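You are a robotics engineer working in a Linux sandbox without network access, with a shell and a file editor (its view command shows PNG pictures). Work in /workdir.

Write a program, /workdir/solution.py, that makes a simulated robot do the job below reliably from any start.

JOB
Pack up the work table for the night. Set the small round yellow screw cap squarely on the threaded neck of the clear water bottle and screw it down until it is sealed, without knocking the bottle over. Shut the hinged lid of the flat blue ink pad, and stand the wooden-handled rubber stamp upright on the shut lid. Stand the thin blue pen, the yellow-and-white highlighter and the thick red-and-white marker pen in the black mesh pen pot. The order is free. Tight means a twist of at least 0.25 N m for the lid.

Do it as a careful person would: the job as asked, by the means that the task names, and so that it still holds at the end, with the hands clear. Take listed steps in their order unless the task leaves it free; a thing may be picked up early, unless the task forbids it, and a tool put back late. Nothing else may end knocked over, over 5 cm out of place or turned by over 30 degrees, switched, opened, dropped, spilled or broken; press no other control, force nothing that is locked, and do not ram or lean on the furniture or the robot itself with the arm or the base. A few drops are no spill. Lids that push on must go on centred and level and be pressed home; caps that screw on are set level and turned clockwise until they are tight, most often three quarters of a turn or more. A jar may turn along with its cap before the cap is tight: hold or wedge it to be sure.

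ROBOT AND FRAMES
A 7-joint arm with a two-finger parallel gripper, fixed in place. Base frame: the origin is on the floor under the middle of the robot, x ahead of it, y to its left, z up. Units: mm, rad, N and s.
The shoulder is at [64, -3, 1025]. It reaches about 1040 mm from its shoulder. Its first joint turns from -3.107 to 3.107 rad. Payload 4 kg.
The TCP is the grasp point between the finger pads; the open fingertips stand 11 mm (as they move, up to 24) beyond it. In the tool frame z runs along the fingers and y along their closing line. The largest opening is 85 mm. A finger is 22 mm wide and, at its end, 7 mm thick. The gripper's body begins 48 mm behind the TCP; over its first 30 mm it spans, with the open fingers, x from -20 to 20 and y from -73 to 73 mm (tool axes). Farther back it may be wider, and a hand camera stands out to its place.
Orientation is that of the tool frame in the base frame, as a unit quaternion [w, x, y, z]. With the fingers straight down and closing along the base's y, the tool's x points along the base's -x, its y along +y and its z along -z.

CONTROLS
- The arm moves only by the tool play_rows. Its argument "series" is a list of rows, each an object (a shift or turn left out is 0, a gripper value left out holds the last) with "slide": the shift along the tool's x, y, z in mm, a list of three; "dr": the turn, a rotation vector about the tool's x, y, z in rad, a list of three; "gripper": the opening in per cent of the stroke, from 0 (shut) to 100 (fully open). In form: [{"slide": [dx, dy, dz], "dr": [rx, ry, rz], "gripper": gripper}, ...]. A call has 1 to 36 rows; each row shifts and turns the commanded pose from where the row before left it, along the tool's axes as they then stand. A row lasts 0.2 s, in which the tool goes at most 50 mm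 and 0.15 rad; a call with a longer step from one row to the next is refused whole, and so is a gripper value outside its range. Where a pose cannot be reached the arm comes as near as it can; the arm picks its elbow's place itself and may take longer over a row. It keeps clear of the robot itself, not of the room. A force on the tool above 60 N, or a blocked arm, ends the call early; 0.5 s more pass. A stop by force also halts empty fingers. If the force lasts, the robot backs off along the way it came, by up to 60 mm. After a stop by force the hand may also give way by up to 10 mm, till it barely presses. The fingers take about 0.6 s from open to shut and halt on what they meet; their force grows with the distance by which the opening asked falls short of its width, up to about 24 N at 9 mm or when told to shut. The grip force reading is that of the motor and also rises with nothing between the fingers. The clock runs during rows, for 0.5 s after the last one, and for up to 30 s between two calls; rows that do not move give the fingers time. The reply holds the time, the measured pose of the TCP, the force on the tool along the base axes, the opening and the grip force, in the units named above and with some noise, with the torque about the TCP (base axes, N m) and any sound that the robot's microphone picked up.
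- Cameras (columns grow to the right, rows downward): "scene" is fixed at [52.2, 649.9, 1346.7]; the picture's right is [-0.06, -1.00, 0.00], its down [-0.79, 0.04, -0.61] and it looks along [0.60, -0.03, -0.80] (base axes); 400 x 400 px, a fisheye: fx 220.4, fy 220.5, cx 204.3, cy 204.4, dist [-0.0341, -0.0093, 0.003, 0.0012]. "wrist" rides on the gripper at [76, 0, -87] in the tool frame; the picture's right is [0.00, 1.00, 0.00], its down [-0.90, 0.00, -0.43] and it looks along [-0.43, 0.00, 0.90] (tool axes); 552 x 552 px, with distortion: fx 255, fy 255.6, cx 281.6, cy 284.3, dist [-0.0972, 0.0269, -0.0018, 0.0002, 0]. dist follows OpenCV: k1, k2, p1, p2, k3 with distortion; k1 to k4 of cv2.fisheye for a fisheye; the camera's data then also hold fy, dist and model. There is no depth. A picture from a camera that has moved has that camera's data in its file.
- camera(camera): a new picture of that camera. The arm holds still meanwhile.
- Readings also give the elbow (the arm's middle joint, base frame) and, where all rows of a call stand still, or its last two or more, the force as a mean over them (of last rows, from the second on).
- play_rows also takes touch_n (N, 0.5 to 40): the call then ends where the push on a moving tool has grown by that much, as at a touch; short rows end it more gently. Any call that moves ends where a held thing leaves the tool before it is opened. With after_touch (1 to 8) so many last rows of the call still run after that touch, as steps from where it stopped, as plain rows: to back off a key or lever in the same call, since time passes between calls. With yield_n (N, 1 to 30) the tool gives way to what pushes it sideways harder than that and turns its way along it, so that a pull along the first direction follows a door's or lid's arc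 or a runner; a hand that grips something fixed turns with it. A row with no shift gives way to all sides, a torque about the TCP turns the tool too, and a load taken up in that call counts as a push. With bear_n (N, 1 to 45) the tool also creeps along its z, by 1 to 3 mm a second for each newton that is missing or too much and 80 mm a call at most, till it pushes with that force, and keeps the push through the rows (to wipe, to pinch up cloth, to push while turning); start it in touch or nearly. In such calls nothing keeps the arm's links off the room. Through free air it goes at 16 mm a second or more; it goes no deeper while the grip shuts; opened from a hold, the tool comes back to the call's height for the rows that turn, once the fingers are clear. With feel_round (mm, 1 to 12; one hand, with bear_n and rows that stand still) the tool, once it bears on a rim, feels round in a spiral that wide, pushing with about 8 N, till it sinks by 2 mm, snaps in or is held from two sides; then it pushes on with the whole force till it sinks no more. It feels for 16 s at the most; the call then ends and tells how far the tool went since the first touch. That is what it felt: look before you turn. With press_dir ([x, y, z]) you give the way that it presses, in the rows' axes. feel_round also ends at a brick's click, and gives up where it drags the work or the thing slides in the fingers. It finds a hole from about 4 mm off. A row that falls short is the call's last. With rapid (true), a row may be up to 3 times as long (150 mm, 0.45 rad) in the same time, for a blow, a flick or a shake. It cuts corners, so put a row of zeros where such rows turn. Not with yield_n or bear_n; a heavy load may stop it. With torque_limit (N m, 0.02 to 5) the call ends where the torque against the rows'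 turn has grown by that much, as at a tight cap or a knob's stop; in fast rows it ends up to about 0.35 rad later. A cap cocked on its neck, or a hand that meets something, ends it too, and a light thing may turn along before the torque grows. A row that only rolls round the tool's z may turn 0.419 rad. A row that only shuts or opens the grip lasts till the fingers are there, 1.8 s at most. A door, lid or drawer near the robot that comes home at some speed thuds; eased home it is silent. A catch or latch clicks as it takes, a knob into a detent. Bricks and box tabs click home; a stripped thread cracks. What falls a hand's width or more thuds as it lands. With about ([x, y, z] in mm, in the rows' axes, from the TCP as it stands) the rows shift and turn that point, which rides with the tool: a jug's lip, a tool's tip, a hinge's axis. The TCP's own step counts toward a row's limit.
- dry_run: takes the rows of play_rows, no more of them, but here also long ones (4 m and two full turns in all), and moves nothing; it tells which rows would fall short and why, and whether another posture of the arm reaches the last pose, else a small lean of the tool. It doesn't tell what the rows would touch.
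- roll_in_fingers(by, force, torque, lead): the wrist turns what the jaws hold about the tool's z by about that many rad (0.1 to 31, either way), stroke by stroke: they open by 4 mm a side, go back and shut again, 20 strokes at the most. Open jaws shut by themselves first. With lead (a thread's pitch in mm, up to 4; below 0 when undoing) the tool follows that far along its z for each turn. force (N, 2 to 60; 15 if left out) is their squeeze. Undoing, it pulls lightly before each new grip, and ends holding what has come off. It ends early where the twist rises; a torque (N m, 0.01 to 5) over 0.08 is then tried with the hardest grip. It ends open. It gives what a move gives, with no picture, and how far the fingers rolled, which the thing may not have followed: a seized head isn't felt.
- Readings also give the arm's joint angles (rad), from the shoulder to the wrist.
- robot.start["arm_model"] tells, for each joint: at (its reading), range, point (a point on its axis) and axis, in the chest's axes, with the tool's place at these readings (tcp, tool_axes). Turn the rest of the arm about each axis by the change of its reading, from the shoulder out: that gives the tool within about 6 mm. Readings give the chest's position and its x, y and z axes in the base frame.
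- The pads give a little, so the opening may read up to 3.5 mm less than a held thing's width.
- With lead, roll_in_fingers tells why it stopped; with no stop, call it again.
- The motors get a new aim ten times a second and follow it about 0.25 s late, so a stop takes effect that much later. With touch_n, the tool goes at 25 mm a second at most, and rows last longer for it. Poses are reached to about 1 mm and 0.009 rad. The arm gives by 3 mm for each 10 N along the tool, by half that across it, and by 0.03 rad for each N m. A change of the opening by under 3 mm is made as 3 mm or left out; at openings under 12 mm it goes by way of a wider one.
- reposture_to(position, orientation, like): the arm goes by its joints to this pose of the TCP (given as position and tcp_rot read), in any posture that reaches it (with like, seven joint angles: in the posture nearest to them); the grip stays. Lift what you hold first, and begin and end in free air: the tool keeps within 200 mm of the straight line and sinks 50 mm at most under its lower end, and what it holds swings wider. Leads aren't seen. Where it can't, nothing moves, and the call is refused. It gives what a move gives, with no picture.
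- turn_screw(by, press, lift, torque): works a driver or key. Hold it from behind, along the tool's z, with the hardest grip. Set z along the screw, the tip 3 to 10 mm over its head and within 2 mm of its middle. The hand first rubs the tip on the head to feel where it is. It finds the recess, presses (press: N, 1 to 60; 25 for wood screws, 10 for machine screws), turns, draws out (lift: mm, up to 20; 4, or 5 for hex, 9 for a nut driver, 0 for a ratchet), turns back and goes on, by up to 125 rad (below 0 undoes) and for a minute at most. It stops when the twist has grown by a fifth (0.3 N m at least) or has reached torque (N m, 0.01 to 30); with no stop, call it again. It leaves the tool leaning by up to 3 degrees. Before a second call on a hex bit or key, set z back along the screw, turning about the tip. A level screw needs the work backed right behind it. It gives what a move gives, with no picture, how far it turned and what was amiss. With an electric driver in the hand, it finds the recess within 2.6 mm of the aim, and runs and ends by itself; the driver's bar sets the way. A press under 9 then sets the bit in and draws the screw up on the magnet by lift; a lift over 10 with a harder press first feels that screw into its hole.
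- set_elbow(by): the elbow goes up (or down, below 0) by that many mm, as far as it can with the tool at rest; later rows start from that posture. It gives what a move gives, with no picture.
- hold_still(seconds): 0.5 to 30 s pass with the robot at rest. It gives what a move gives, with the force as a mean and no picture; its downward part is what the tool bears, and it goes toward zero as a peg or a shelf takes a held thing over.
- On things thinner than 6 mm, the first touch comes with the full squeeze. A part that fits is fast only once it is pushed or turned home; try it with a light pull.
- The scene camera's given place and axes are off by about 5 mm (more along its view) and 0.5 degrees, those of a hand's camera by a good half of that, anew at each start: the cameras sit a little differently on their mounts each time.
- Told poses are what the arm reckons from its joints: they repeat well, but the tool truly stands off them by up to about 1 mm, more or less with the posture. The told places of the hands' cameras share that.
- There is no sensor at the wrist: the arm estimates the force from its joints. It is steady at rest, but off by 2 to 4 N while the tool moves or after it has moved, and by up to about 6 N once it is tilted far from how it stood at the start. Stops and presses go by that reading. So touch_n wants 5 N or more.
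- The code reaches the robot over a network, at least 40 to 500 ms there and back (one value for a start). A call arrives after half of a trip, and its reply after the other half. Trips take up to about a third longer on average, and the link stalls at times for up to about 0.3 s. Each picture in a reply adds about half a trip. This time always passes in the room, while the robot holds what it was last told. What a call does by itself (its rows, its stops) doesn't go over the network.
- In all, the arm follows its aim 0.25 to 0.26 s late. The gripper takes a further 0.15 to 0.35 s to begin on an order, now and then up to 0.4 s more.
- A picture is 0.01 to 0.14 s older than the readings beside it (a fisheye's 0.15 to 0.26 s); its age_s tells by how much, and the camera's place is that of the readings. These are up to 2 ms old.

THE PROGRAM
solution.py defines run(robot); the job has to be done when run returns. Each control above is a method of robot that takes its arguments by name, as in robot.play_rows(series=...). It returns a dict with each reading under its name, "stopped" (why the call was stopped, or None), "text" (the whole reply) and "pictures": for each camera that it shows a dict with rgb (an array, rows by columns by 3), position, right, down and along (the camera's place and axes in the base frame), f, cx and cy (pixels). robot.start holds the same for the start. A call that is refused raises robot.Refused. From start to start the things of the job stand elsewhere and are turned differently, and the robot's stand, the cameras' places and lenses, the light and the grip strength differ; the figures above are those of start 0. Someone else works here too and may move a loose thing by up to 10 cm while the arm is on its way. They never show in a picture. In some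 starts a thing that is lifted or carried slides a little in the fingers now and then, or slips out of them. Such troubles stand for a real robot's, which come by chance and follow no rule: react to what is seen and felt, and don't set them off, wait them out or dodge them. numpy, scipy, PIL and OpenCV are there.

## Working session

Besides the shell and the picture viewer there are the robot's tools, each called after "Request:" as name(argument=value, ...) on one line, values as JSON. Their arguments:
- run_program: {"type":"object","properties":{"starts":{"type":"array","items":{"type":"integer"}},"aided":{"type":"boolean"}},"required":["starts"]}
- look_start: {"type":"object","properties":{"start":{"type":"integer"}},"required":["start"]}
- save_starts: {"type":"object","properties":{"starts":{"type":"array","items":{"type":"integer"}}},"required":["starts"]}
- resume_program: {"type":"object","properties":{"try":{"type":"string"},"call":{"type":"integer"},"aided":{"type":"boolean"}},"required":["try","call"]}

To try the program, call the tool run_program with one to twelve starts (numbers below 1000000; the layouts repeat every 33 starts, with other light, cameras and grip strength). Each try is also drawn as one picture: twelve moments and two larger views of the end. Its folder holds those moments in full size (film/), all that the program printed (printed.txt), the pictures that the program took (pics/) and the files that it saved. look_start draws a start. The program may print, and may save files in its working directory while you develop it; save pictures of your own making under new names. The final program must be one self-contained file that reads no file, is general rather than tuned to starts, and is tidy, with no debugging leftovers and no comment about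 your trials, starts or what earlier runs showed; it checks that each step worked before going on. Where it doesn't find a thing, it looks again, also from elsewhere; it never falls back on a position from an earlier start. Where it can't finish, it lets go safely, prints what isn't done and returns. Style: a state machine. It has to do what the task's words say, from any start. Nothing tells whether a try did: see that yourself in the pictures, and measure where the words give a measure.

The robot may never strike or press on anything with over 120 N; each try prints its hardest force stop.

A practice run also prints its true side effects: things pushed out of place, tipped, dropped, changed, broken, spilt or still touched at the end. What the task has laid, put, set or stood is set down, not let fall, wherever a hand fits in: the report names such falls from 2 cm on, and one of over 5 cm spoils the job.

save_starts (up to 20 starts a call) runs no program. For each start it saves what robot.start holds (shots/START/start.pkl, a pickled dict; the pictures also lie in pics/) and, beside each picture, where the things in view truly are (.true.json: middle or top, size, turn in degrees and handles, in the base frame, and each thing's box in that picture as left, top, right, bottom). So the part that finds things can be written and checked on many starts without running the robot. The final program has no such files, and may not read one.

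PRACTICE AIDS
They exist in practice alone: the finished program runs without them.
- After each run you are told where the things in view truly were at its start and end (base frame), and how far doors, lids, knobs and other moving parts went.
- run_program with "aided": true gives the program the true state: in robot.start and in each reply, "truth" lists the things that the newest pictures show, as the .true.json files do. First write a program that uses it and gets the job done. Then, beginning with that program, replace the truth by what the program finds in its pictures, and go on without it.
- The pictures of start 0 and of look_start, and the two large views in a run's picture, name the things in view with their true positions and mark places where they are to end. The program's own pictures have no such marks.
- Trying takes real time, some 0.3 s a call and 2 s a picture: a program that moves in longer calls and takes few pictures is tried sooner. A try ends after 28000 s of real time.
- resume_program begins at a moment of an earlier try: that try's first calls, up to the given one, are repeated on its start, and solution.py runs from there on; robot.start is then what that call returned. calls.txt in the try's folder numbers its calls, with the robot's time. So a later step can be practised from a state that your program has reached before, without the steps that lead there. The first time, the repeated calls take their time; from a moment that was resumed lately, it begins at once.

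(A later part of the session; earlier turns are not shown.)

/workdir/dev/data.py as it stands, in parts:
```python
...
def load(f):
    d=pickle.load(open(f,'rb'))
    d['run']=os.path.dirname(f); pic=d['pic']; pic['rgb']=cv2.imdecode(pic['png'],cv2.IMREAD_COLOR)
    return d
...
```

```bash
cd /workdir && cat dev/mp.py; awk '{print $1,$2,$4}' runs/065_start317/calls.txt | awk '{printf "%s:%s:%s ", $1,$2,substr($3,1,4)} END{print ""}' | fold -w 220; ls runs/065_start317/pics | grep png | tr '\n' ' '; echo; ls runs/065_start316/pics | grep png | tail -12 | tr '\n' ' '
```

```text
import sys,cv2,numpy as np,glob,json
run=sys.argv[1]; sc=float(sys.argv[2]); ims=[]
for n in sys.argv[3:]:
    f='runs/%s/pics/%03d_wrist'%(run,int(n)); im=cv2.imread(f+'.png'); cv2.putText(im,n,(5,25),0,0.9,(255,0,255),2); ims.append(cv2.resize(im,None,fx=sc,fy=sc,interpolation=cv2.INTER_AREA))
    j=json.load(open(f+'.json')); print(n,np.round(j['position']),np.round(j['along'],2))
c=min(len(ims),3 if len(ims) in(5,6,9) else 4)
while len(ims)%c: ims.append(np.zeros_like(ims[0]))
cv2.imwrite('pics/m.png',np.vstack([np.hstack(ims[i:i+c]) for i in range(0,len(ims),c)]))
1:7.6:repo 2:7.8:came 3:11.4:repo 4:11.6:came 5:14.0:repo 6:14.2:came 7:21.2:repo 8:21.3:came 9:26.7:repo 10:26.8:came 11:32.0:repo 12:32.1:came 13:46.4:play 14:49.3:repo 15:49.5:came 16:51.5:play 17:53.9:play 18:54.1:ca
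me 19:55.7:play 20:55.9:came 21:57.6:play 22:57.8:came 23:59.4:play 24:59.5:came 25:61.3:play 26:63.0:play 27:64.7:play 28:68.4:play 29:70.6:play 30:72.5:play 31:74.5:repo 32:74.7:came 33:76.5:play 34:79.8:repo 35:80.0:c
ame 36:81.6:play 37:81.8:came 38:83.5:play 39:85.2:play 40:86.1:play 41:88.1:play 42:88.2:came 43:89.6:play 44:90.9:play 45:92.5:repo 46:95.9:repo 47:96.1:came 48:98.1:play 49:99.0:play 50:99.1:came 51:100.9:play 52:103.
5:play 53:105.0:play 54:107.0:play 55:108.6:repo 56:108.8:came 57:111.0:repo 58:111.1:came 59:112.8:play 60:114.4:repo 61:121.3:repo 62:128.2:repo 63:128.3:came 64:129.9:play 65:130.8:play 66:131.7:play 67:132.5:play 68:
132.7:came 69:134.5:play 70:137.1:play 71:137.9:play 72:138.8:play 73:139.7:play 74:140.6:play 75:142.3:play 76:142.4:came 77:143.8:play 78:145.1:play 79:148.9:repo 80:149.1:came 81:151.1:play 82:151.2:came 83:152.2:play
 84:158.7:play 85:162.0:play 86:162.2:came 87:163.8:play 88:165.7:play 89:167.2:repo 90:172.1:repo 91:173.8:repo 92:173.9:came 93:178.9:repo 94:180.2:repo 95:180.4:came 96:182.0:play 97:183.3:repo 98:186.6:repo 99:186.8:
came 100:188.4:play 101:188.5:came 102:190.4:play 103:192.8:play 104:193.7:play 105:194.6:play 106:196.1:play 107:196.2:came 108:197.7:play 109:198.9:play 110:202.6:repo 111:204.1:repo 112:204.3:came 113:206.3:play 114:2
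06.4:came 115:207.6:play 116:214.0:play 117:217.0:play 118:217.2:came 119:218.8:play 120:220.7:play 121:222.3:repo 122:225.0:repo 123:227.6:repo 124:227.8:came 125:232.8:repo 126:234.1:repo 127:234.3:came 128:236.3:repo 
129:249.0:repo 130:249.2:came 131:250.7:play 132:251.6:play 133:252.5:play 134:252.7:came 135:254.4:play 136:256.8:play 137:257.6:play 138:259.1:play 139:259.3:came 140:260.6:play 141:261.9:play 142:271.5:repo 143:277.5:
repo 144:279.1:hold 145:282.4:repo 146:282.5:came 147:285.1:repo 148:285.2:came 149:287.7:repo 150:287.8:came 151:290.7:repo 152:290.8:came 153:293.7:repo 154:293.9:came 155:296.9:repo 156:298.2:repo 157:298.4:came 158:3
00.6:play 159:302.2:play 160:305.1:repo 161:306.5:play 162:312.8:play 163:314.1:play 164:318.6:play 165:319.6:play 166:321.7:play 167:323.1:repo 168:325.9:repo 169:326.1:came 170:329.9:repo 171:330.1:came 172:333.6:repo 
173:333.7:came 174:339.2:repo 175:340.5:repo 176:340.7:came 177:342.7:play 178:345.2:repo 179:351.1:repo 180:357.0:repo 181:359.6:repo 182:359.8:came 183:361.4:play 184:361.6:came 185:363.4:play 186:365.8:play 187:366.7:
play 188:368.4:play 189:368.5:came 190:369.9:play 191:371.2:play 192:374.7:repo 193:386.4:repo 194:386.6:came 195:388.6:play 196:388.8:came 197:389.8:play 198:396.2:play 199:399.6:play 200:399.7:came 201:401.4:play 202:4
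03.2:play 203:404.8:repo 204:408.5:repo 205:408.7:came 206:411.6:repo 207:411.8:came 208:413.4:play 209:415.1:repo 210:417.6:repo 211:417.8:came 212:419.3:play 213:420.2:play 214:420.4:came 215:422.4:play 216:424.9:play 
217:425.7:play 218:426.8:play 219:427.7:play 220:428.5:play 221:430.4:play 222:431.8:play 223:434.1:play 224:436.4:play 225:437.2:play 226:438.1:play 227:438.9:play 228:439.8:play 229:440.7:play 230:442.8:play 231:442.9:
came 232:444.3:play 233:445.6:play 234:448.0:repo 235:450.3:repo 236:450.5:came 237:451.5:play 238:452.7:hold 239:452.9:came 240:456.9:play 241:458.1:hold 242:458.2:came 243:462.2:play 244:463.4:hold 245:463.6:came 246:4
64.9:play 247:465.0:came 248:466.4:play 249:469.4:play 250:470.6:play 251:471.7:play 252:472.6:play 253:475.6:play 254:483.5:play 255:487.4:play 256:489.2:play 257:491.1:play 258:492.8:play 259:494.2:repo 260:494.4:came 
261:496.0:repo 262:496.2:came 263:497.1:play 264:498.3:hold 265:498.5:came 266:502.4:play 267:503.7:hold 268:503.8:came 269:507.8:play 270:509.0:hold 271:509.1:came 272:510.6:play 273:513.6:play 274:514.5:play 275:515.8:
hold 276:518.9:play 277:523.9:play 278:524.8:play 279:525.6:play 280:526.5:play 281:527.4:play 282:528.2:play 283:530.5:play 284:532.0:play 285:536.7:play 286:537.8:play 287:539.3:play 288:540.5:hold 289:540.7:came 290:5
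42.0:play 291:545.1:play 292:546.0:play 293:547.2:hold 294:550.2:play 295:555.3:play 296:556.2:play 297:557.1:play 298:558.0:play 299:558.9:play 300:559.8:play 301:562.1:play 302:563.6:play 303:568.2:play 304:569.3:play 
305:570.8:play 306:571.9:hold 307:572.3:came 308:574.7:repo 309:574.9:came 310:580.1:repo 311:580.3:came 312:583.1:repo 313:585.7:repo 314:585.9:came 315:589.6:repo 316:589.8:came 317:593.4:repo 318:593.6:came 319:596.6:
repo 320:596.7:came 321:599.7:repo 322:599.9:came 323:602.8:repo 324:603.0:came 325:606.5:repo 326:606.6:came 327:610.0:repo 328:610.2:came 329:614.8:repo 330:614.9:came 331:618.2:repo 332:618.3:came 333:621.4:repo 334:6
21.5:came 335:628.9:repo 336:629.0:came 337:634.6:repo 338:634.7:came 339:639.4:repo 340:639.6:came 341:643.5:repo 342:645.1:repo 343:645.2:came 344:647.0:repo 345:651.1:repo 346:653.4:repo 347:653.6:came 348:656.2:repo 
349:659.6:repo 350:659.8:came 351:663.1:repo 352:663.3:came 353:671.7:repo 354:673.3:repo 355:673.4:came 356:676.4:repo 357:678.5:repo 358:678.6:came 359:685.7:repo 360:685.9:came 361:689.4:repo 362:689.6:came 363:692.1:
repo 364:692.3:came 365:699.8:repo 366:699.9:came 367:705.5:repo 368:705.7:came 369:710.8:repo 370:710.9:came 371:714.9:repo 372:715.1:came 373:717.6:repo 374:717.8:came 375:720.4:repo 376:720.6:came 377:723.1:repo 378:7
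23.3:came 379:727.2:repo 380:727.4:came 381:730.4:repo 382:730.5:came 383:733.9:repo 384:734.1:came 385:737.0:repo 386:737.2:came 
000_scene.png 000_wrist.png 003_wrist.png 005_wrist.png 008_wrist.png 011_wrist.png 014_wrist.png 017_wrist.png 021_wrist.png 025_wrist.png 027_wrist.png 030_wrist.png 032_wrist.png 043_wrist.png 047_wrist.png 049_wrist.png 055_wrist.png 062_wrist.png 065_wrist.png 073_wrist.png 075_wrist.png 083_wrist.png 088_wrist.png 097_wrist.png 102_wrist.png 104_wrist.png 109_wrist.png 116_wrist.png 120_wrist.png 124_wrist.png 127_wrist.png 133_wrist.png 139_wrist.png 141_wrist.png 146_wrist.png 153_wrist.png 156_wrist.png 160_wrist.png 164_wrist.png 169_wrist.png 179_wrist.png 181_wrist.png 183_wrist.png 185_wrist.png 188_wrist.png 191_wrist.png 204_wrist.png 207_wrist.png 209_wrist.png 212_wrist.png 219_wrist.png 221_wrist.png 226_wrist.png 232_wrist.png 234_wrist.png 239_wrist.png 244_wrist.png 247_wrist.png 251_wrist.png 254_wrist.png 272_wrist.png 277_wrist.png 280_wrist.png 284_wrist.png 287_wrist.png 289_wrist.png 303_wrist.png 305_wrist.png 308_wrist.png 311_wrist.png 315_wrist.png 334_wrist.png 353_wrist.png 355_wrist.png 357_wrist.png 360_wrist.png 362_wrist.png 364_wrist.png 366_wrist.png 369_wrist.png 371_wrist.png 373_wrist.png 375_wrist.png 377_wrist.png 379_wrist.png 381_wrist.png 383_wrist.png 386_wrist.png 388_wrist.png 391_wrist.png 395_wrist.png 398_wrist.png 400_wrist.png 404_wrist.png 407_wrist.png 409_wrist.png 411_wrist.png 413_wrist.png 415_wrist.png 417_wrist.png 420_wrist.png 422_wrist.png 424_wrist.png 426_wrist.png 428_wrist.png 430_wrist.png 432_wrist.png 434_wrist.png 436_wrist.png 
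236_wrist.png 240_wrist.png 243_wrist.png 263_wrist.png 285_wrist.png 304_wrist.png 306_wrist.png 308_wrist.png 310_wrist.png 312_wrist.png 316_wrist.png 318_wrist.png 
```

```bash
cd /workdir && python3 dev/mp.py 065_start317 0.7 156 160 179 188 191 232 234 239 364 430 434 436 && cp pics/m.png pics/m317.png && python3 dev/mp.py 065_start316 0.8 304 306 308 && cp pics/m.png pics/m316.png; cat src/70_scene.py
```

```text
156 [ 688.  238. 1086.] [ 0.08 -0.13 -0.99]
160 [ 418.  190. 1019.] [-0.   -0.01 -1.  ]
179 [ 727.  158. 1108.] [-0.19  0.16 -0.97]
188 [ 686.  234. 1036.] [-0.19  0.15 -0.97]
191 [580. 323. 984.] [ 0.27 -0.22 -0.94]
232 [ 604.   74. 1136.] [ 0.29  0.5  -0.82]
234 [ 658.   15. 1078.] [ 0.46  0.8  -0.4 ]
239 [659.  16. 923.] [ 0.46  0.8  -0.4 ]
364 [ 727.  143. 1108.] [-0.18 -0.15 -0.97]
430 [ 478.  517. 1071.] [-0.24  0.   -0.97]
434 [ 725.  155. 1109.] [-0.22  0.08 -0.97]
436 [ 641.  186. 1087.] [ 0.15 -0.05 -0.99]
304 [ 462.  284. 1177.] [ 0.4  -0.17 -0.9 ]
306 [ 527.  243. 1218.] [-0.04 -0.24 -0.97]
308 [ 456.  192. 1198.] [ 0.12  0.1  -0.99]
# ---------------------------------------------------------------------------- what the robot knows

# Where the camera surveys the table from: x, y, height over the shoulder, heading and tilt.
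SURVEY = ((400, -80, 265, 0.0, 0.3), (400, 200, 265, 0.2, 0.3), (340, 470, 265, 0.5, 0.3),
          (520, 330, 205, 1.9, 0.0), (620, 220, 245, 0.3, 0.5), (580, 60, 205, -1.3, 0.0))
WORK_MIDDLE, WORK_REACH = (600.0, 200.0), 600.0
HEADINGS = np.linspace(0.0, 2 * math.pi, 18, endpoint=False)


class Clutter:
    """A map of where the fingers should not come down: where the table top is not bare, or where they met something."""

    STEP = 4.0

    def __init__(self):
        offsets = np.arange(-WORK_REACH, WORK_REACH, self.STEP)
        self.cells = np.dstack(np.meshgrid(WORK_MIDDLE[0] + offsets, WORK_MIDDLE[1] + offsets))
        self.weights = np.zeros(self.cells.shape[:2], np.float32)

    def near(self, place, radius):
        return np.linalg.norm(self.cells - place[:2], axis=2) < radius

    def note_views(self, views, table, posts):
        """Mark what no view shows as bare wood, apart from the job's own things."""
        spots = np.dstack([self.cells, np.full(self.weights.shape, table)])
        wood = COLOURS.index("wood")
        covered = np.max([sample(view.evidence[wood], view.project(spots)) for view in views], 0) <= 0.0
        for post in posts:
            covered &= ~self.near(post, post[2] + 6.0)
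        solid = cv2.erode(covered.astype(np.float32), np.ones((3, 3)))
        self.weights += cv2.GaussianBlur(cv2.dilate(solid, np.ones((9, 9))), (0, 0), 1.0)

    def note_touch(self, places):
        for place in places:
            self.weights += self.near(place, 12.0)

    def under(self, poses, balls, table):
        """The greatest weight under those of the hand's balls that come down low in these poses."""
        low = [centres[centres[:, 2] - balls[:, 3] < table + 20.0, :2]
               for centres in (pose.to_base(balls[:, :3]) for pose in poses if pose.p[2] < table + 120.0)]
        spots = np.vstack([self.cells[0, 0] - 100.0, *low])
        return float(sample(self.weights, (spots[None] - self.cells[0, 0]) / self.STEP).max())


class Hold:
    """A thing between the fingers: x and z of its origin in tool axes, and the hand's tilt that makes it upright."""

    def __init__(self, seen, hand):
        inner = hand.seeing(seen.pose)
        self.form = seen.form
        self.origin = seen.pose.p
        self.numbers = self.as_taken = np.array([inner.p[0], inner.p[2], math.atan2(inner.R[0, 2], -inner.R[2, 2])])
        self.first_seen = None
        self.change = np.zeros(3)

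    @staticmethod
    def pose_for(numbers):
        x, z, slant = numbers
        return Pose(np.array([x, 0.0, z]), aimed(0.0).T @ turn([0.0, slant, 0.0]))

    @property
    def pose(self):
        return self.pose_for(self.numbers)

    def setting(self, origin, heading, pitches=(0.0,)):
        """The hand's pose that brings the thing's origin to a place, at the handiest of these pitches."""
        tilt = min((wrapped(self.numbers[2] - pitch) for pitch in pitches), key=abs)
        return Pose.putting(self.pose.p, origin, aimed(heading, tilt))

    def left_at(self, hand, form, support):
        """How the thing rests in this form once the hand has let go of it."""
        pose = hand.carrying(self.pose)
        return Sighting(form, *pose.p[:2], support, bearing(-pose.R[:, 2]) if form.headings > 1 else 0.0)

    def balls(self):
        return np.column_stack([self.pose.to_base(self.form.bulk[:, :3]), self.form.bulk[:, 3]])

    def watch(self, view):
        """Leave the held thing out of a view, and see how it has slid since the first view of it.

        The thin pen's distance from the camera is uncertain, so only a large slide of it counts.
        """
        def shape(numbers):
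            return self.form.at(view.tool.carrying(self.pose_for(numbers)))

        start = self.numbers if self.first_seen is None else self.first_seen + self.change
        seen, agreement = fit([view], shape, start, (2.0, 2.0, 0.06), least_in_sight=0.2, stiffness=3.0)
        if self.first_seen is None:
            self.first_seen = seen
        if agreement > 0.55:
            self.change = seen - self.first_seen
        if self.form in PENS:
            slid = self.form is not THIN_PEN or np.linalg.norm(self.change[:2]) > 10.0
            self.numbers = self.as_taken + self.change * slid
        watched(self, view, seen, agreement, np.linalg.norm(np.subtract(*[view.project(np.vstack([piece for _, piece in shape(numbers)])) for numbers in (seen, start)]), axis=1).mean())  #DEV
        ball = turned((-1.0, 0.4), (-0.4, 1.0), (0.4, 1.0), (1.0, 0.4))
        view.hide([piece for _, piece in shape(self.first_seen + self.change)]
                  + [view.tool.to_base(centre) + radius * ball for *centre, radius in self.balls()])

    def note_touch(self, early):
        """Work out a slide from how much too early the thing touched down, and how far it has gone across the view.

        The view is less sure than the touch, so a small slide to the side is taken for none.
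        Return how far off the thing is, in tool axes, if that choice is wrong.
        """
        x, z, slant = self.as_taken
        down = np.array([-math.sin(slant), math.cos(slant)])
        across = np.array([z - HAND_CAMERA[2], HAND_CAMERA[0] - x])
        sunk = early + down @ (self.numbers[:2] - (x, z))
        aside = np.linalg.solve([down, across], [sunk, across @ self.change[:2]]) - sunk * down
        say("slide", early, self.change, aside)  #DEV
        slid = np.linalg.norm(aside) > 3.0
        self.numbers = self.as_taken + np.r_[sunk * down + aside * slid, 0.0]
        return np.insert(-aside if slid else aside, 1, 0.0)


class Scene:
    """What has been seen of the table, the looks that keep it up to date, and the ways across it."""

    def __init__(self, robot):
        self.robot = robot
        self.arm = Arm(robot)
        kinematics = Kinematics(robot.start)
        self.shoulder = kinematics.shoulder
        self.planner = Planner(kinematics, table=self.shoulder[2] - 25.0)
        self.mount = None
        self.cast = None
        self.known = {}
        self.lost = {}
        self.clutter = Clutter()
        self.free_places = []
        self.in_pot = np.zeros((0, 2))
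        self.hold = None

    @property
    def table(self):
        return self.planner.table

    def place(self, thing, height=0.0):
        """The point at a height over the table where a thing was last seen."""
        return at_height(self.known[thing].pose.p, self.table + height)

    def note_table(self, felt):
        """Take over the table's height from a touch; the camera sits that much further along its view."""
        rise, self.planner.table = felt - self.table, felt
        self.mount[5] -= rise
        self.known = {thing: replace(seen, support=seen.support + rise) for thing, seen in self.known.items()}

    def lose(self, thing, near):
        """Note that a thing has to be looked for again, first near a place."""
        self.known.pop(thing, None)
        self.lost[thing] = at_height(near, self.table)

    # ---- getting about

    def posts(self, without=()):
        posts = [post for thing, seen in self.known.items() if thing not in without
                 for post in seen.form.posts_at(seen.pose)]
        if len(self.in_pot) and POT in self.known and POT not in without:
            posts.append((*self.place(POT)[:2], 55.0, self.table + PEN_TOPS))
        return posts

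    def rank(self, plans, without=(), hold=None):
        """The plans that can be carried out with the hand as it is, or with this hold, the best first."""
        hold = hold or self.hold
        width, load = (hold.form.width + 12.0, hold.balls()) if hold else (self.arm.width, NO_LOAD)
        balls = np.vstack([finger_balls(width), load])
        plans = [replace(plan, cost=plan.cost + 8.0 * self.clutter.under(plan.poses, balls, self.table))
                 for plan in plans]
        return self.planner.rank(plans, width, self.posts(without), load, self.arm.q)

    def go(self, plans, without=()):
        """Go to the beginning of the best plan that there is a way to, and return that plan."""
        arm, planner = self.arm, self.planner
        load = self.hold.balls() if self.hold else NO_LOAD
        for plan in self.rank(plans, without)[:6]:
            for direct in (True, False):
                route = planner.route(arm.q, plan.posture, arm.width, load, self.posts(), direct)
                if not route:
                    shift = planner.way_out(arm.q, arm.width, load, self.posts())
                    say("way out", shift)  #DEV
                    if shift.any():
                        arm.move(arm.aim.shifted(shift), 12.0)
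                    break
                say("go", len(route), "room", plan.room, "cost", plan.cost, plan.posture)  #DEV
                if all(arm.take_posture(q, planner.kinematics.pose(q)) for q in route):
                    return plan
        raise NoWay("the arm has no free way there")

    # ---- looking

    def photograph(self):
        reply = self.robot.camera(camera="wrist")
        keep(reply, self.arm, "", self)  #DEV
        picture = reply["pictures"]["wrist"]
        self.cast = self.cast or colour_cast(picture["rgb"])
        view = View(picture, self.arm.pose, self.arm.width, self.cast)
        if self.mount is not None:
            view.set_mount(self.mount)
        if self.hold:
            self.hold.watch(view)
        return view

    def survey(self):
        """Pictures of the whole table from high up, each time from other places; the first calibrate the camera."""
        views = []
        for x, y, height, heading, tilt in SURVEY:
            camera = np.array([x, y, self.shoulder[2] + height])
            if self.mount is not None:
                camera += self.planner.random.uniform(-60.0, 60.0, 3) * (1.0, 1.0, 0.0)
            self.go([Plan([Pose.putting(HAND_CAMERA, camera - inward * level(bearing(camera)), aimed(heading, tilt))],
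                          inward / 20.0) for inward in (0.0, 30.0, 60.0, 120.0)])
            views.append(self.photograph())
        if self.mount is None:
            self.mount, self.planner.table = calibrate(views)
        return views

    def overlook(self, place, distance, slant=0.0, unlike=None, across=None):
        """A picture of a place from about this distance and slant; if asked, unlike a view or across a heading."""
        plans, lean = [], 0.1 if self.hold else -0.15
        for heading, tilt, further in itertools.product(HEADINGS, np.arange(-0.2, 0.9, 0.2), (0.0, 60.0, 140.0)):
            camera = place - (distance + further) * aimed(heading, tilt + lean)[:, 2]
            cost = 3.0 * abs(tilt + lean - slant) + further / 60.0
            if unlike:
                cost += max(0.0, 4.0 - 10.0 * apart(camera, unlike.camera.p) / distance)
            if across is not None:
                cost += 4.0 * abs(math.cos(heading - across))
            plans.append(Plan([Pose.putting(HAND_CAMERA, camera, aimed(heading, tilt))], cost))
        self.go(plans)
        return self.photograph()

    def look_round(self, place, distance, across=None):
        """Two pictures of a place, from above and at a slant."""
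        above = self.overlook(place, distance)
        return [above, self.overlook(place, distance, 0.45 if across is None else 0.65, above, across)]

    def mistaken(self, thing, sighting):
        """Whether a sighting of the bottle, the pot or the pad is in the place of another of them, seen better."""
        return any(other is not thing and not other.width and not thing.width and seen.agreement > sighting.agreement
                   and apart(seen.pose.p, sighting.pose.p) < other.radius for other, seen in self.known.items())

    def accept(self, thing, found):
        """Note the best of some sightings if it is good enough, and tell whether it is."""
        found = [one for one in found if not self.mistaken(thing, one)]
        report(self, thing, found)  #DEV
        if not found or found[0].agreement < found[0].form.sure:
            return False
        self.known[thing] = found[0]
        self.lost.pop(thing, None)
        self.planner.fence = max(self.planner.fence, found[0].x + 145.0)
        return True

    def track(self, thing, views):
        """Tell whether the views show a known thing, where it was or moved aside, and note where."""
        last = self.known[thing]
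        found = [refine(last, views)]
        if found[0].agreement < last.form.sure + 0.15 or apart(found[0].pose.p, last.pose.p) > 6.0:
            found += search([last.form], views, last.support, last.pose.p, POSSIBLE_SHIFT + 30.0)
        return self.accept(thing, sorted(found, key=lambda one: -one.agreement * backing(one, views)))

    def locate(self, thing, forms):
        """Search for a thing near where it was lost, then all over the table; tell whether it was found."""
        near, views = self.lost.get(thing), []
        for middle, reach in ([] if near is None else [(near, 250.0)]) + [(WORK_MIDDLE, WORK_REACH)]:
            views += self.survey() if middle is WORK_MIDDLE else self.look_round(middle, 400.0)
            candidates = search(forms, views, self.table, middle, reach)
            report(self, thing, candidates)  #DEV
            for _ in range(2):
                candidates = [one for one in candidates
                              if one.agreement > 0.55 * one.form.sure and not self.mistaken(thing, one)]
                if not candidates:
                    break
                if self.inspect(thing, forms, candidates[0]):
                    return True
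                candidates = [one for one in candidates if apart(one.pose.p, candidates[0].pose.p) > 45.0]
        return False

    def inspect(self, thing, forms, rough):
        """Look closely at what may be the thing, to see how it rests; tell whether it is the thing."""
        place = rough.pose.p
        views = self.look_round(place, 250.0, rough.heading if rough.form.pitch and rough.form.headings > 1 else None)
        found = [(backing(one, views), one) for one in search(forms, views, self.table, place, 45.0)]
        if thing.width:
            found += [(backing(one, views) / 1.2, one) for one in search(forms, views, self.table, place, 45.0, True)
                      if one.support > self.table - 3.0 and abs(one.pitch) < 0.6]
        found.sort(key=lambda pair: (pair[1].agreement < pair[1].form.sure, -pair[0]))
        say("inspect", *[(form_name(one.form), round(one.agreement, 2), int(b), round(float(one.support - self.table), 1), round(float(one.pitch), 2)) for b, one in found[:4]])  #DEV
        return self.accept(thing, [one for _, one in found])

    def approach(self, thing, ways, without=()):
        """Go to the beginning of the best of ways() and look at the thing; return the plan, fitted to what is seen."""
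        for _ in range(4):
            before = self.known[thing]
            plan = self.go(ways(), without)
            view = self.photograph()
            if self.track(thing, [view]):
                old, new = before.pose, self.known[thing].pose
                distance, angle = old.off(new)
                if distance < 10.0 and angle < 0.15:
                    return replace(plan, poses=[new.carrying(old.seeing(pose)) for pose in plan.poses])
            elif not self.track(thing, [self.overlook(before.pose.p, 380.0, unlike=view)]):
                self.lose(thing, before.pose.p)
                raise Trouble(f"the {thing.name} is not where it was seen")
        raise Trouble(f"the {thing.name} is not seen in one place for long")

    def confirm(self, thing, slack=8.0):
        """A last look before the hand touches: the thing has to be where it was, as far as it is in sight."""
        last, view = self.known[thing], self.photograph()
        if Window(view, last.pieces()).main_colour_in_sight(last.pieces()) > 0.3:
            seen = refine(last, [view], least_in_sight=0.1)
            say("confirm", thing.name, Window(view, last.pieces()).main_colour_in_sight(last.pieces()), seen.agreement, last.pose.off(seen.pose)[0], last.pose.off(seen.pose)[1], "v%d" % DEV["n"])  #DEV
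            distance, angle = last.pose.off(seen.pose)
            if seen.agreement < 0.5 * last.form.sure or distance > slack or angle > 0.15:
                raise Trouble(f"the {thing.name} has moved")
        else: say("confirm", thing.name, "NOT IN SIGHT", "v%d" % DEV["n"])  #DEV

    def pinpoint(self, thing, poses):
        """Measure a round thing from several sides of the hand's axis; the camera's own error is the same in each.

        Return the correction to what the last view alone says.
        """
        views, seen = [], []
        for pose in poses:
            self.arm.move(pose)
            self.arm.rest()
            views.append(self.photograph())
            seen.append(refine(self.known[thing], views[-1:]))

        def misfit(guess):
            place = at_height(guess, seen[0].pose.p[2])
            return np.concatenate([view.project(place) + guess[2:] - view.project(one.pose.p)
                                   for view, one in zip(views, seen)])

        best = least_squares(misfit, [seen[0].x, seen[0].y, 0.0, 0.0])
        say("pinpoint", best.x, np.abs(best.fun).max(), [round(s.agreement, 2) for s in seen], DEV["truth"].get("water bottle", {}).get("centre"), "axis", self.arm.pose.R[:, 2])  #DEV
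        if max(one.agreement for one in seen) < seen[0].form.sure or np.abs(best.fun).max() > 1.5:
            raise Trouble(f"the {thing.name} is not seen in the same place each time")
        self.known[thing] = replace(seen[0], x=best.x[0], y=best.x[1])
        return self.known[thing].pose.p - seen[-1].pose.p

    def look_into_pot(self):
        """The pens that stand in the pot; note as well which spots in it are taken."""
        views = self.look_round(self.place(POT, POT_RIM), 230.0)
        if not self.track(POT, views):
            self.lose(POT, self.place(POT))
            raise Trouble("the pen pot is not where it was seen")
        pot, areas = self.place(POT), dict.fromkeys(PENS, 0.0)
        layers = {pen: COLOURS.index(pen.pieces[0][0]) for pen in PENS}
        for view, pen in itertools.product(views, PENS):
            inside = np.zeros(view.size, np.uint8)
            fill_outline(inside, view.project(pot + turned((POT_FLOOR, 30.0), (POT_RIM, POT_INSIDE))), 1)
            per_pixel = (np.linalg.norm(pot + POT_RIM * UP - view.camera.p) / view.focal[0]) ** 2
            areas[pen] += per_pixel * np.sum(inside & (view.evidence[layers[pen]] > 0.3))
        offsets = np.dstack(np.meshgrid(*[np.arange(-44.0, 45.0, 4.0)] * 2, [PEN_TOPS - 25.0]))
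        pixels = views[0].project(pot + offsets)
        taken = np.max([sample(views[0].evidence[layer], pixels) for layer in layers.values()], axis=0) > 0.3
        self.in_pot = offsets[taken & (np.hypot(offsets[..., 0], offsets[..., 1]) < 44.0), :2]
        say("in pot", {pen.name: int(area) for pen, area in areas.items()}, len(self.in_pot))  #DEV
        return {pen for pen, area in areas.items() if area > 60.0}
```

View /workdir/pics/m317.png

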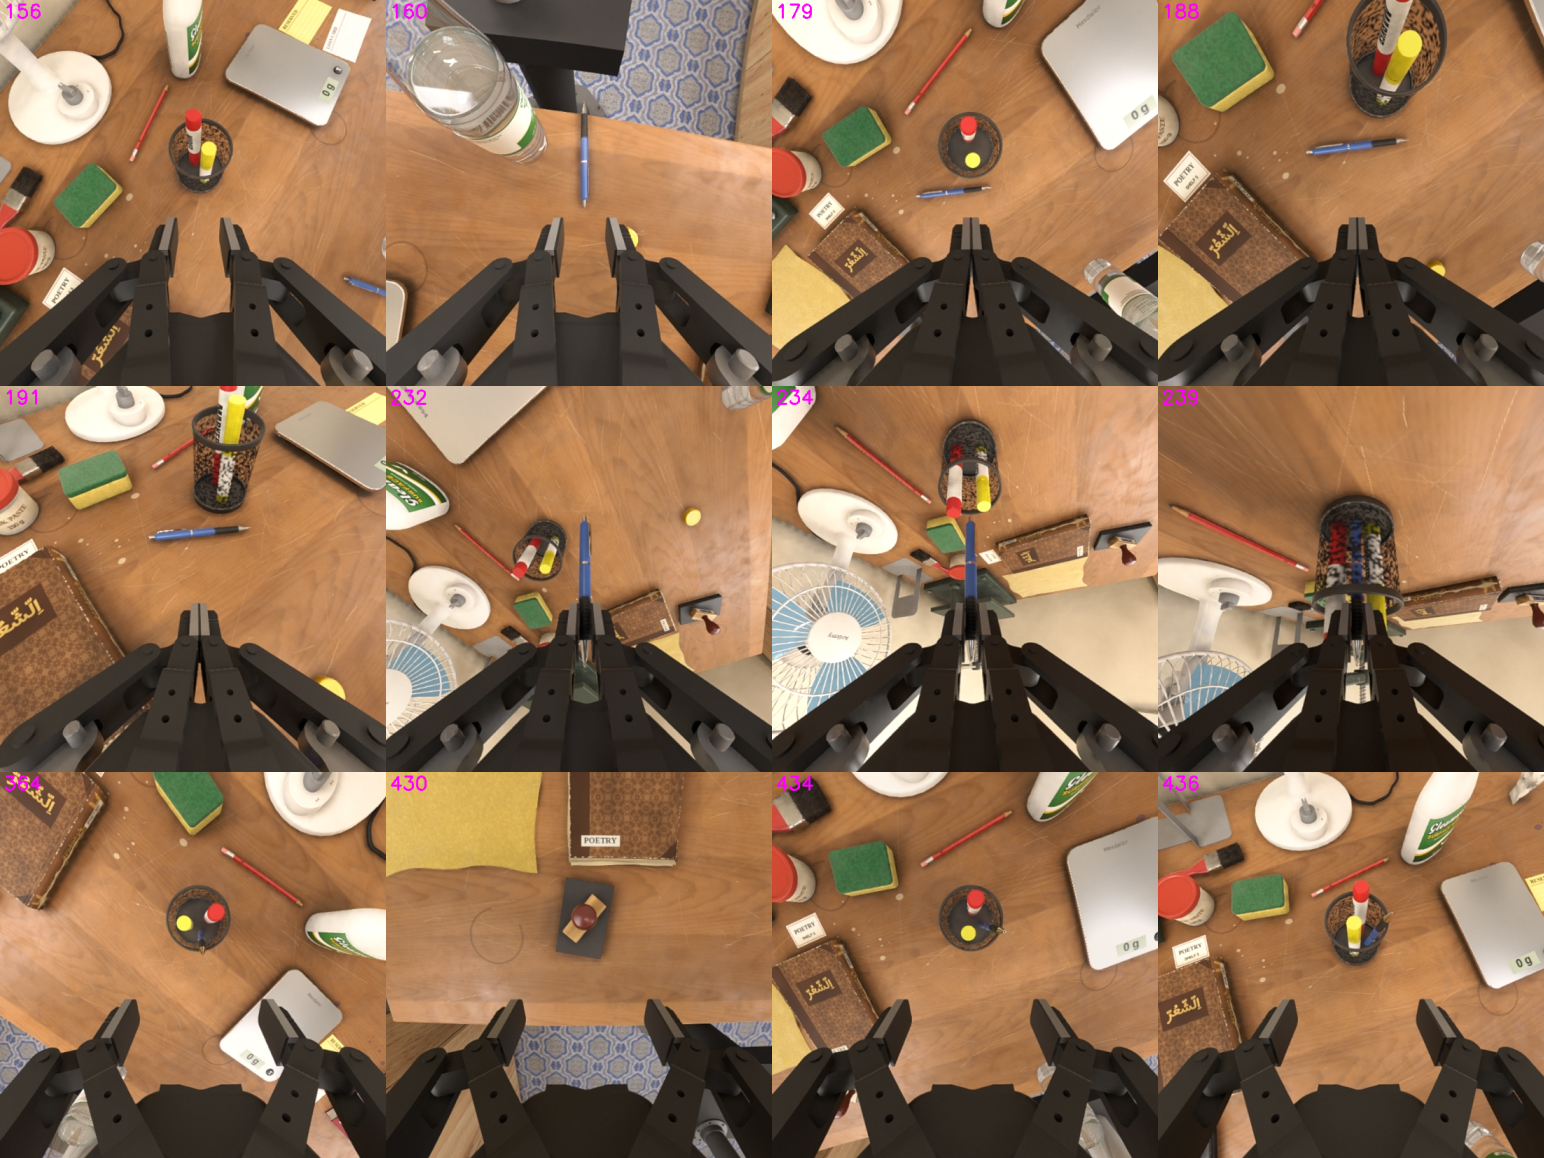

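View /workdir/pics/m316.png

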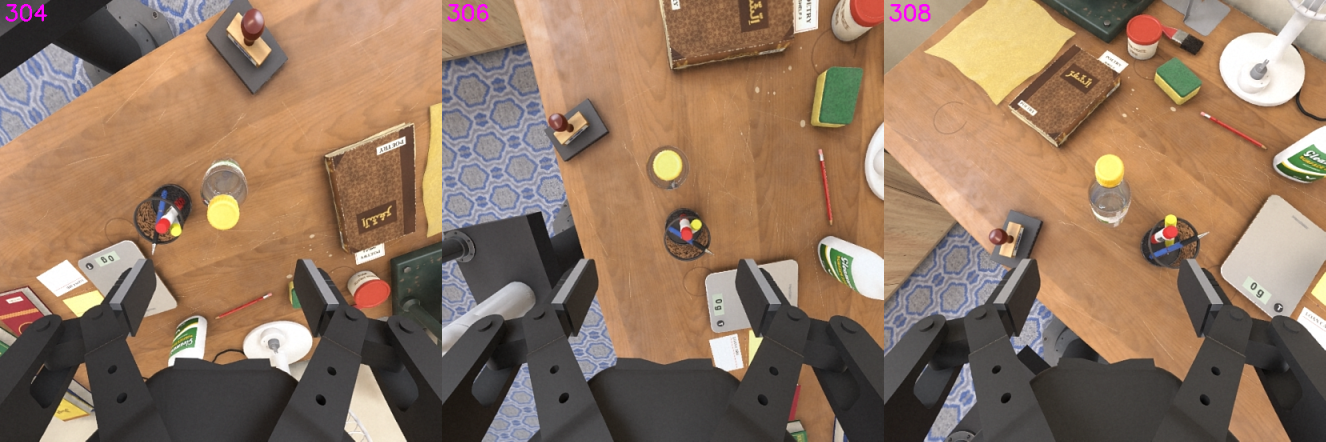

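```bash
cd /workdir && awk '{print $1,$2,$4}' runs/065_start318/calls.txt | awk '{printf "%s:%s:%s ", $1,$2,substr($3,1,4)} END{print ""}' | cut -c1-3600 | fold -w 220; python3 - <<'EOF'
import glob,json,numpy as np
for f in sorted(glob.glob('/workdir/runs/065_start318/pics/*_wrist.json'))[20:75]:
    j=json.load(open(f)); print(f[-14:-11],np.round(j['position']).astype(int),np.round(j['along'],2),end=' | ')
EOF
```

```text
1:3.5:repo 2:9.0:repo 3:9.3:came 4:12.3:repo 5:12.6:came 6:15.0:repo 7:15.3:came 8:22.4:repo 9:22.7:came 10:28.2:repo 11:28.5:came 12:33.8:repo 13:34.1:came 14:48.5:play 15:54.6:repo 16:54.9:came 17:57.0:play 18:59.6:pla
y 19:59.9:came 20:61.6:play 21:61.9:came 22:63.9:play 23:64.2:came 24:65.9:play 25:66.2:came 26:68.0:play 27:69.7:play 28:71.5:play 29:75.3:play 30:77.7:play 31:79.6:play 32:81.8:repo 33:82.0:came 34:83.9:play 35:87.5:re
po 36:87.7:came 37:89.4:play 38:89.7:came 39:91.7:play 40:93.4:play 41:94.4:play 42:96.2:play 43:96.4:came 44:98.0:play 45:99.3:play 46:100.9:repo 47:107.6:repo 48:107.9:came 49:110.2:play 50:111.2:play 51:111.5:came 52:
113.4:play 53:116.0:play 54:117.8:play 55:119.9:play 56:121.3:repo 57:121.6:came 58:124.6:repo 59:124.9:came 60:126.8:play 61:128.8:repo 62:140.6:repo 63:142.9:repo 64:143.2:came 65:144.9:play 66:145.9:play 67:146.2:came
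 68:148.1:play 69:150.9:play 70:151.8:play 71:152.8:play 72:153.8:play 73:154.8:play 74:156.3:play 75:156.6:came 76:158.3:play 77:159.8:play 78:161.5:repo 79:165.2:repo 80:166.8:repo 81:167.1:came 82:169.3:play 83:169.5:
came 84:170.7:play 85:177.3:play 86:180.2:play 87:180.5:came 88:182.2:play 89:184.2:play 90:186.0:repo 91:188.7:repo 92:191.3:repo 93:191.6:came 94:196.3:repo 95:196.6:came 96:198.5:play 97:201.8:repo 98:202.1:came 99:20
3.8:play 100:204.8:play 101:205.8:play 102:206.1:came 103:208.0:play 104:210.8:play 105:211.9:play 106:214.1:play 107:214.3:came 108:215.9:play 109:217.2:play 110:218.9:repo 111:230.1:repo 112:230.4:came 113:232.7:play 1
14:233.0:came 115:234.2:play 116:236.0:play 117:237.8:hold 118:239.2:play 119:241.6:repo 120:243.3:repo 121:243.5:came 122:245.9:play 123:246.2:came 124:247.3:play 125:253.8:play 126:257.1:play 127:257.4:came 128:259.1:p
lay 129:261.1:play 130:263.2:repo 131:267.2:repo 132:267.5:came 133:272.8:repo 134:273.1:came 135:275.3:repo 136:286.5:repo 137:288.2:repo 138:288.4:came 139:290.2:play 140:290.4:came 141:292.7:play 142:295.1:play 143:29
8.2:repo 144:298.5:came 145:301.2:repo 146:301.4:came 147:304.4:repo 148:304.7:came 149:309.0:repo 150:309.2:came 151:314.6:repo 152:314.9:came 153:316.7:play 154:317.7:play 155:318.7:play 156:319.7:play 157:319.9:came 1
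58:322.2:play 159:324.6:play 160:327.7:repo 161:327.9:came 162:330.6:repo 163:330.9:came 164:333.9:repo 165:334.1:came 166:338.4:repo 167:338.7:came 168:351.4:repo 169:351.7:came 170:353.4:play 171:353.7:came 172:355.6:p
lay 173:358.2:play 174:359.2:play 175:360.2:play 176:361.6:play 177:362.6:play 178:364.1:play 179:364.4:came 180:366.0:play 181:367.4:play 182:370.2:repo 183:372.2:play 184:374.9:play 185:376.2:play 186:378.0:play 187:37
9.8:repo 188:382.3:repo 189:382.6:came 190:387.9:repo 191:390.0:repo 192:390.2:came 193:392.7:repo 194:395.9:repo 195:396.1:came 196:409.1:repo 197:411.5:repo 198:411.8:came 199:414.0:play 200:416.2:repo 201:421.8:repo 2
02:424.3:repo 203:424.6:came 204:426.5:play 205:426.7:came 206:428.9:play 207:431.6:play 208:432.5:play 209:433.5:play 210:434.5:play 211:436.6:play 212:438.1:play 213:440.5:play 214:443.1:play 215:444.0:play 216:445.0:p
lay 217:447.0:play 218:447.3:came 219:448.9:play 220:450.3:play 221:452.8:repo 222:461.7:repo 223:462.0:came 224:463.2:play 225:464.4:hold 226:464.7:came 227:468.9:play 228:470.1:hold 229:470.4:came 230:474.6:play 231:47
5.9:hold 232:476.2:came 233:477.5:play 234:477.8:came 235:479.3:play 236:481.8:play 237:483.2:play 238:484.4:play 239:485.4:play 240:486.3:play 241:488.5:play 242:489.9:play 243:490.9:play 244:493.2:play 245:494.6:play 2
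46:495.6:play 247:496.6:play 248:497.5:play 249:498.5:play 250:500.8:play 251:50
085 [ 492  -29 1020] [ 0.   -0.01 -1.  ] | 088 [490 -75 950] [ 0.   -0.01 -1.  ] | 098 [490 -75 921] [ 0.   -0.01 -1.  ] | 105 [ 557   66 1085] [ 0.43  0.74 -0.52] | 107 [ 622   29 1024] [ 0.5   0.87 -0.01] | 112 [622  29 872] [ 0.5   0.87 -0.02] | 119 [ 668  123 1109] [-0.23 -0.09 -0.97] | 121 [ 601   62 1087] [ 0.12  0.1  -0.99] | 125 [ 589 -110 1019] [ 0.  0. -1.] | 129 [590 -63 948] [ 0.  0. -1.] | 135 [589 -63 920] [ 0.  0. -1.] | 141 [ 567   -1 1087] [ 0.14  0.83 -0.53] | 143 [ 640  -14 1023] [ 0.18  0.98 -0.01] | 151 [ 594   -1 1092] [ 0.14  0.81 -0.57] | 153 [ 667  -18 1030] [ 0.18  0.98 -0.06] | 158 [667 -19 875] [ 0.18  0.98 -0.05] | 163 [ 667  127 1109] [-0.25 -0.   -0.97] | 166 [ 601  190 1086] [ 0.12 -0.1  -0.99] | 171 [ 649  -82 1020] [ 0.    0.01 -1.  ] | 173 [644 -36 948] [-0.    0.01 -1.  ] | 177 [ 637  -84 1181] [-0.12 -0.21 -0.97] | 179 [ 560 -217 1142] [ 0.08  0.13 -0.99] | 182 [ 636  -35 1036] [-0.12 -0.21 -0.97] | 184 [ 526 -121  986] [ 0.27  0.23 -0.94] | 186 [ 649  -83 1019] [ 0.    0.01 -1.  ] | 191 [644 -37 948] [-0.  0. -1.] | 196 [ 637  -84 1181] [-0.12 -0.21 -0.97] | 198 [ 561 -217 1142] [ 0.07  0.13 -0.99] | 200 [ 636  -34 1036] [-0.12 -0.21 -0.97] | 202 [ 526 -121  986] [ 0.27  0.22 -0.94] | 205 [ 654 -126  960] [-0.09  0.74 -0.66] | 207 [648 -81 887] [-0.09  0.74 -0.66] | 215 [648 -81 859] [-0.09  0.74 -0.66] | 226 [ 662  125 1096] [-0.24 -0.   -0.97] | 230 [ 623  219 1012] [ 0.07 -0.13 -0.99] | 233 [ 493  -80 1036] [ 0.04  0.24 -0.97] | 237 [ 374 -190  985] [ 0.27  0.23 -0.94] | 242 [ 585  320 1002] [-0.15 -0.4  -0.9 ] | 244 [586 321 920] [-0.15 -0.4  -0.9 ] | 258 [488 276 893] [ 0.41 -0.15 -0.9 ] | 264 [ 519  166 1160] [-0.42  0.08 -0.9 ] | 267 [ 519  166 1160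] [-0.42  0.08 -0.9 ] | 270 [ 458  255 1160] [-0.08 -0.43 -0.9 ] | 273 [ 368  194 1160] [ 0.42 -0.08 -0.9 ] | 275 [ 363  196 1127] [ 0.42 -0.08 -0.9 ] | 305 [ 502  129 1178] [-0.31  0.29 -0.9 ] | 308 [ 502  129 1178] [-0.31  0.29 -0.9 ] | 311 [ 498  236 1177] [-0.29 -0.32 -0.9 ] | 314 [ 389  232 1178] [ 0.32 -0.29 -0.9 ] | 334 [ 389  231 1177] [ 0.32 -0.3  -0.9 ] | 355 [ 389  232 1177] [ 0.32 -0.29 -0.9 ] | 358 [ 521 -147 1019] [-0.  0. -1.] | 360 [ 498 -105  949] [-0.  0. -1.] | 366 [ 498 -105  921] [-0.  0. -1.] | 371 [ 524  197 1086] [ 0.42 -0.74 -0.52] | 
```

```bash
cd /workdir && python3 dev/mp.py 065_start318 0.7 141 143 151 153 158 171 173 191 205 207 215 230 >/dev/null
```

```text
(no output)
```

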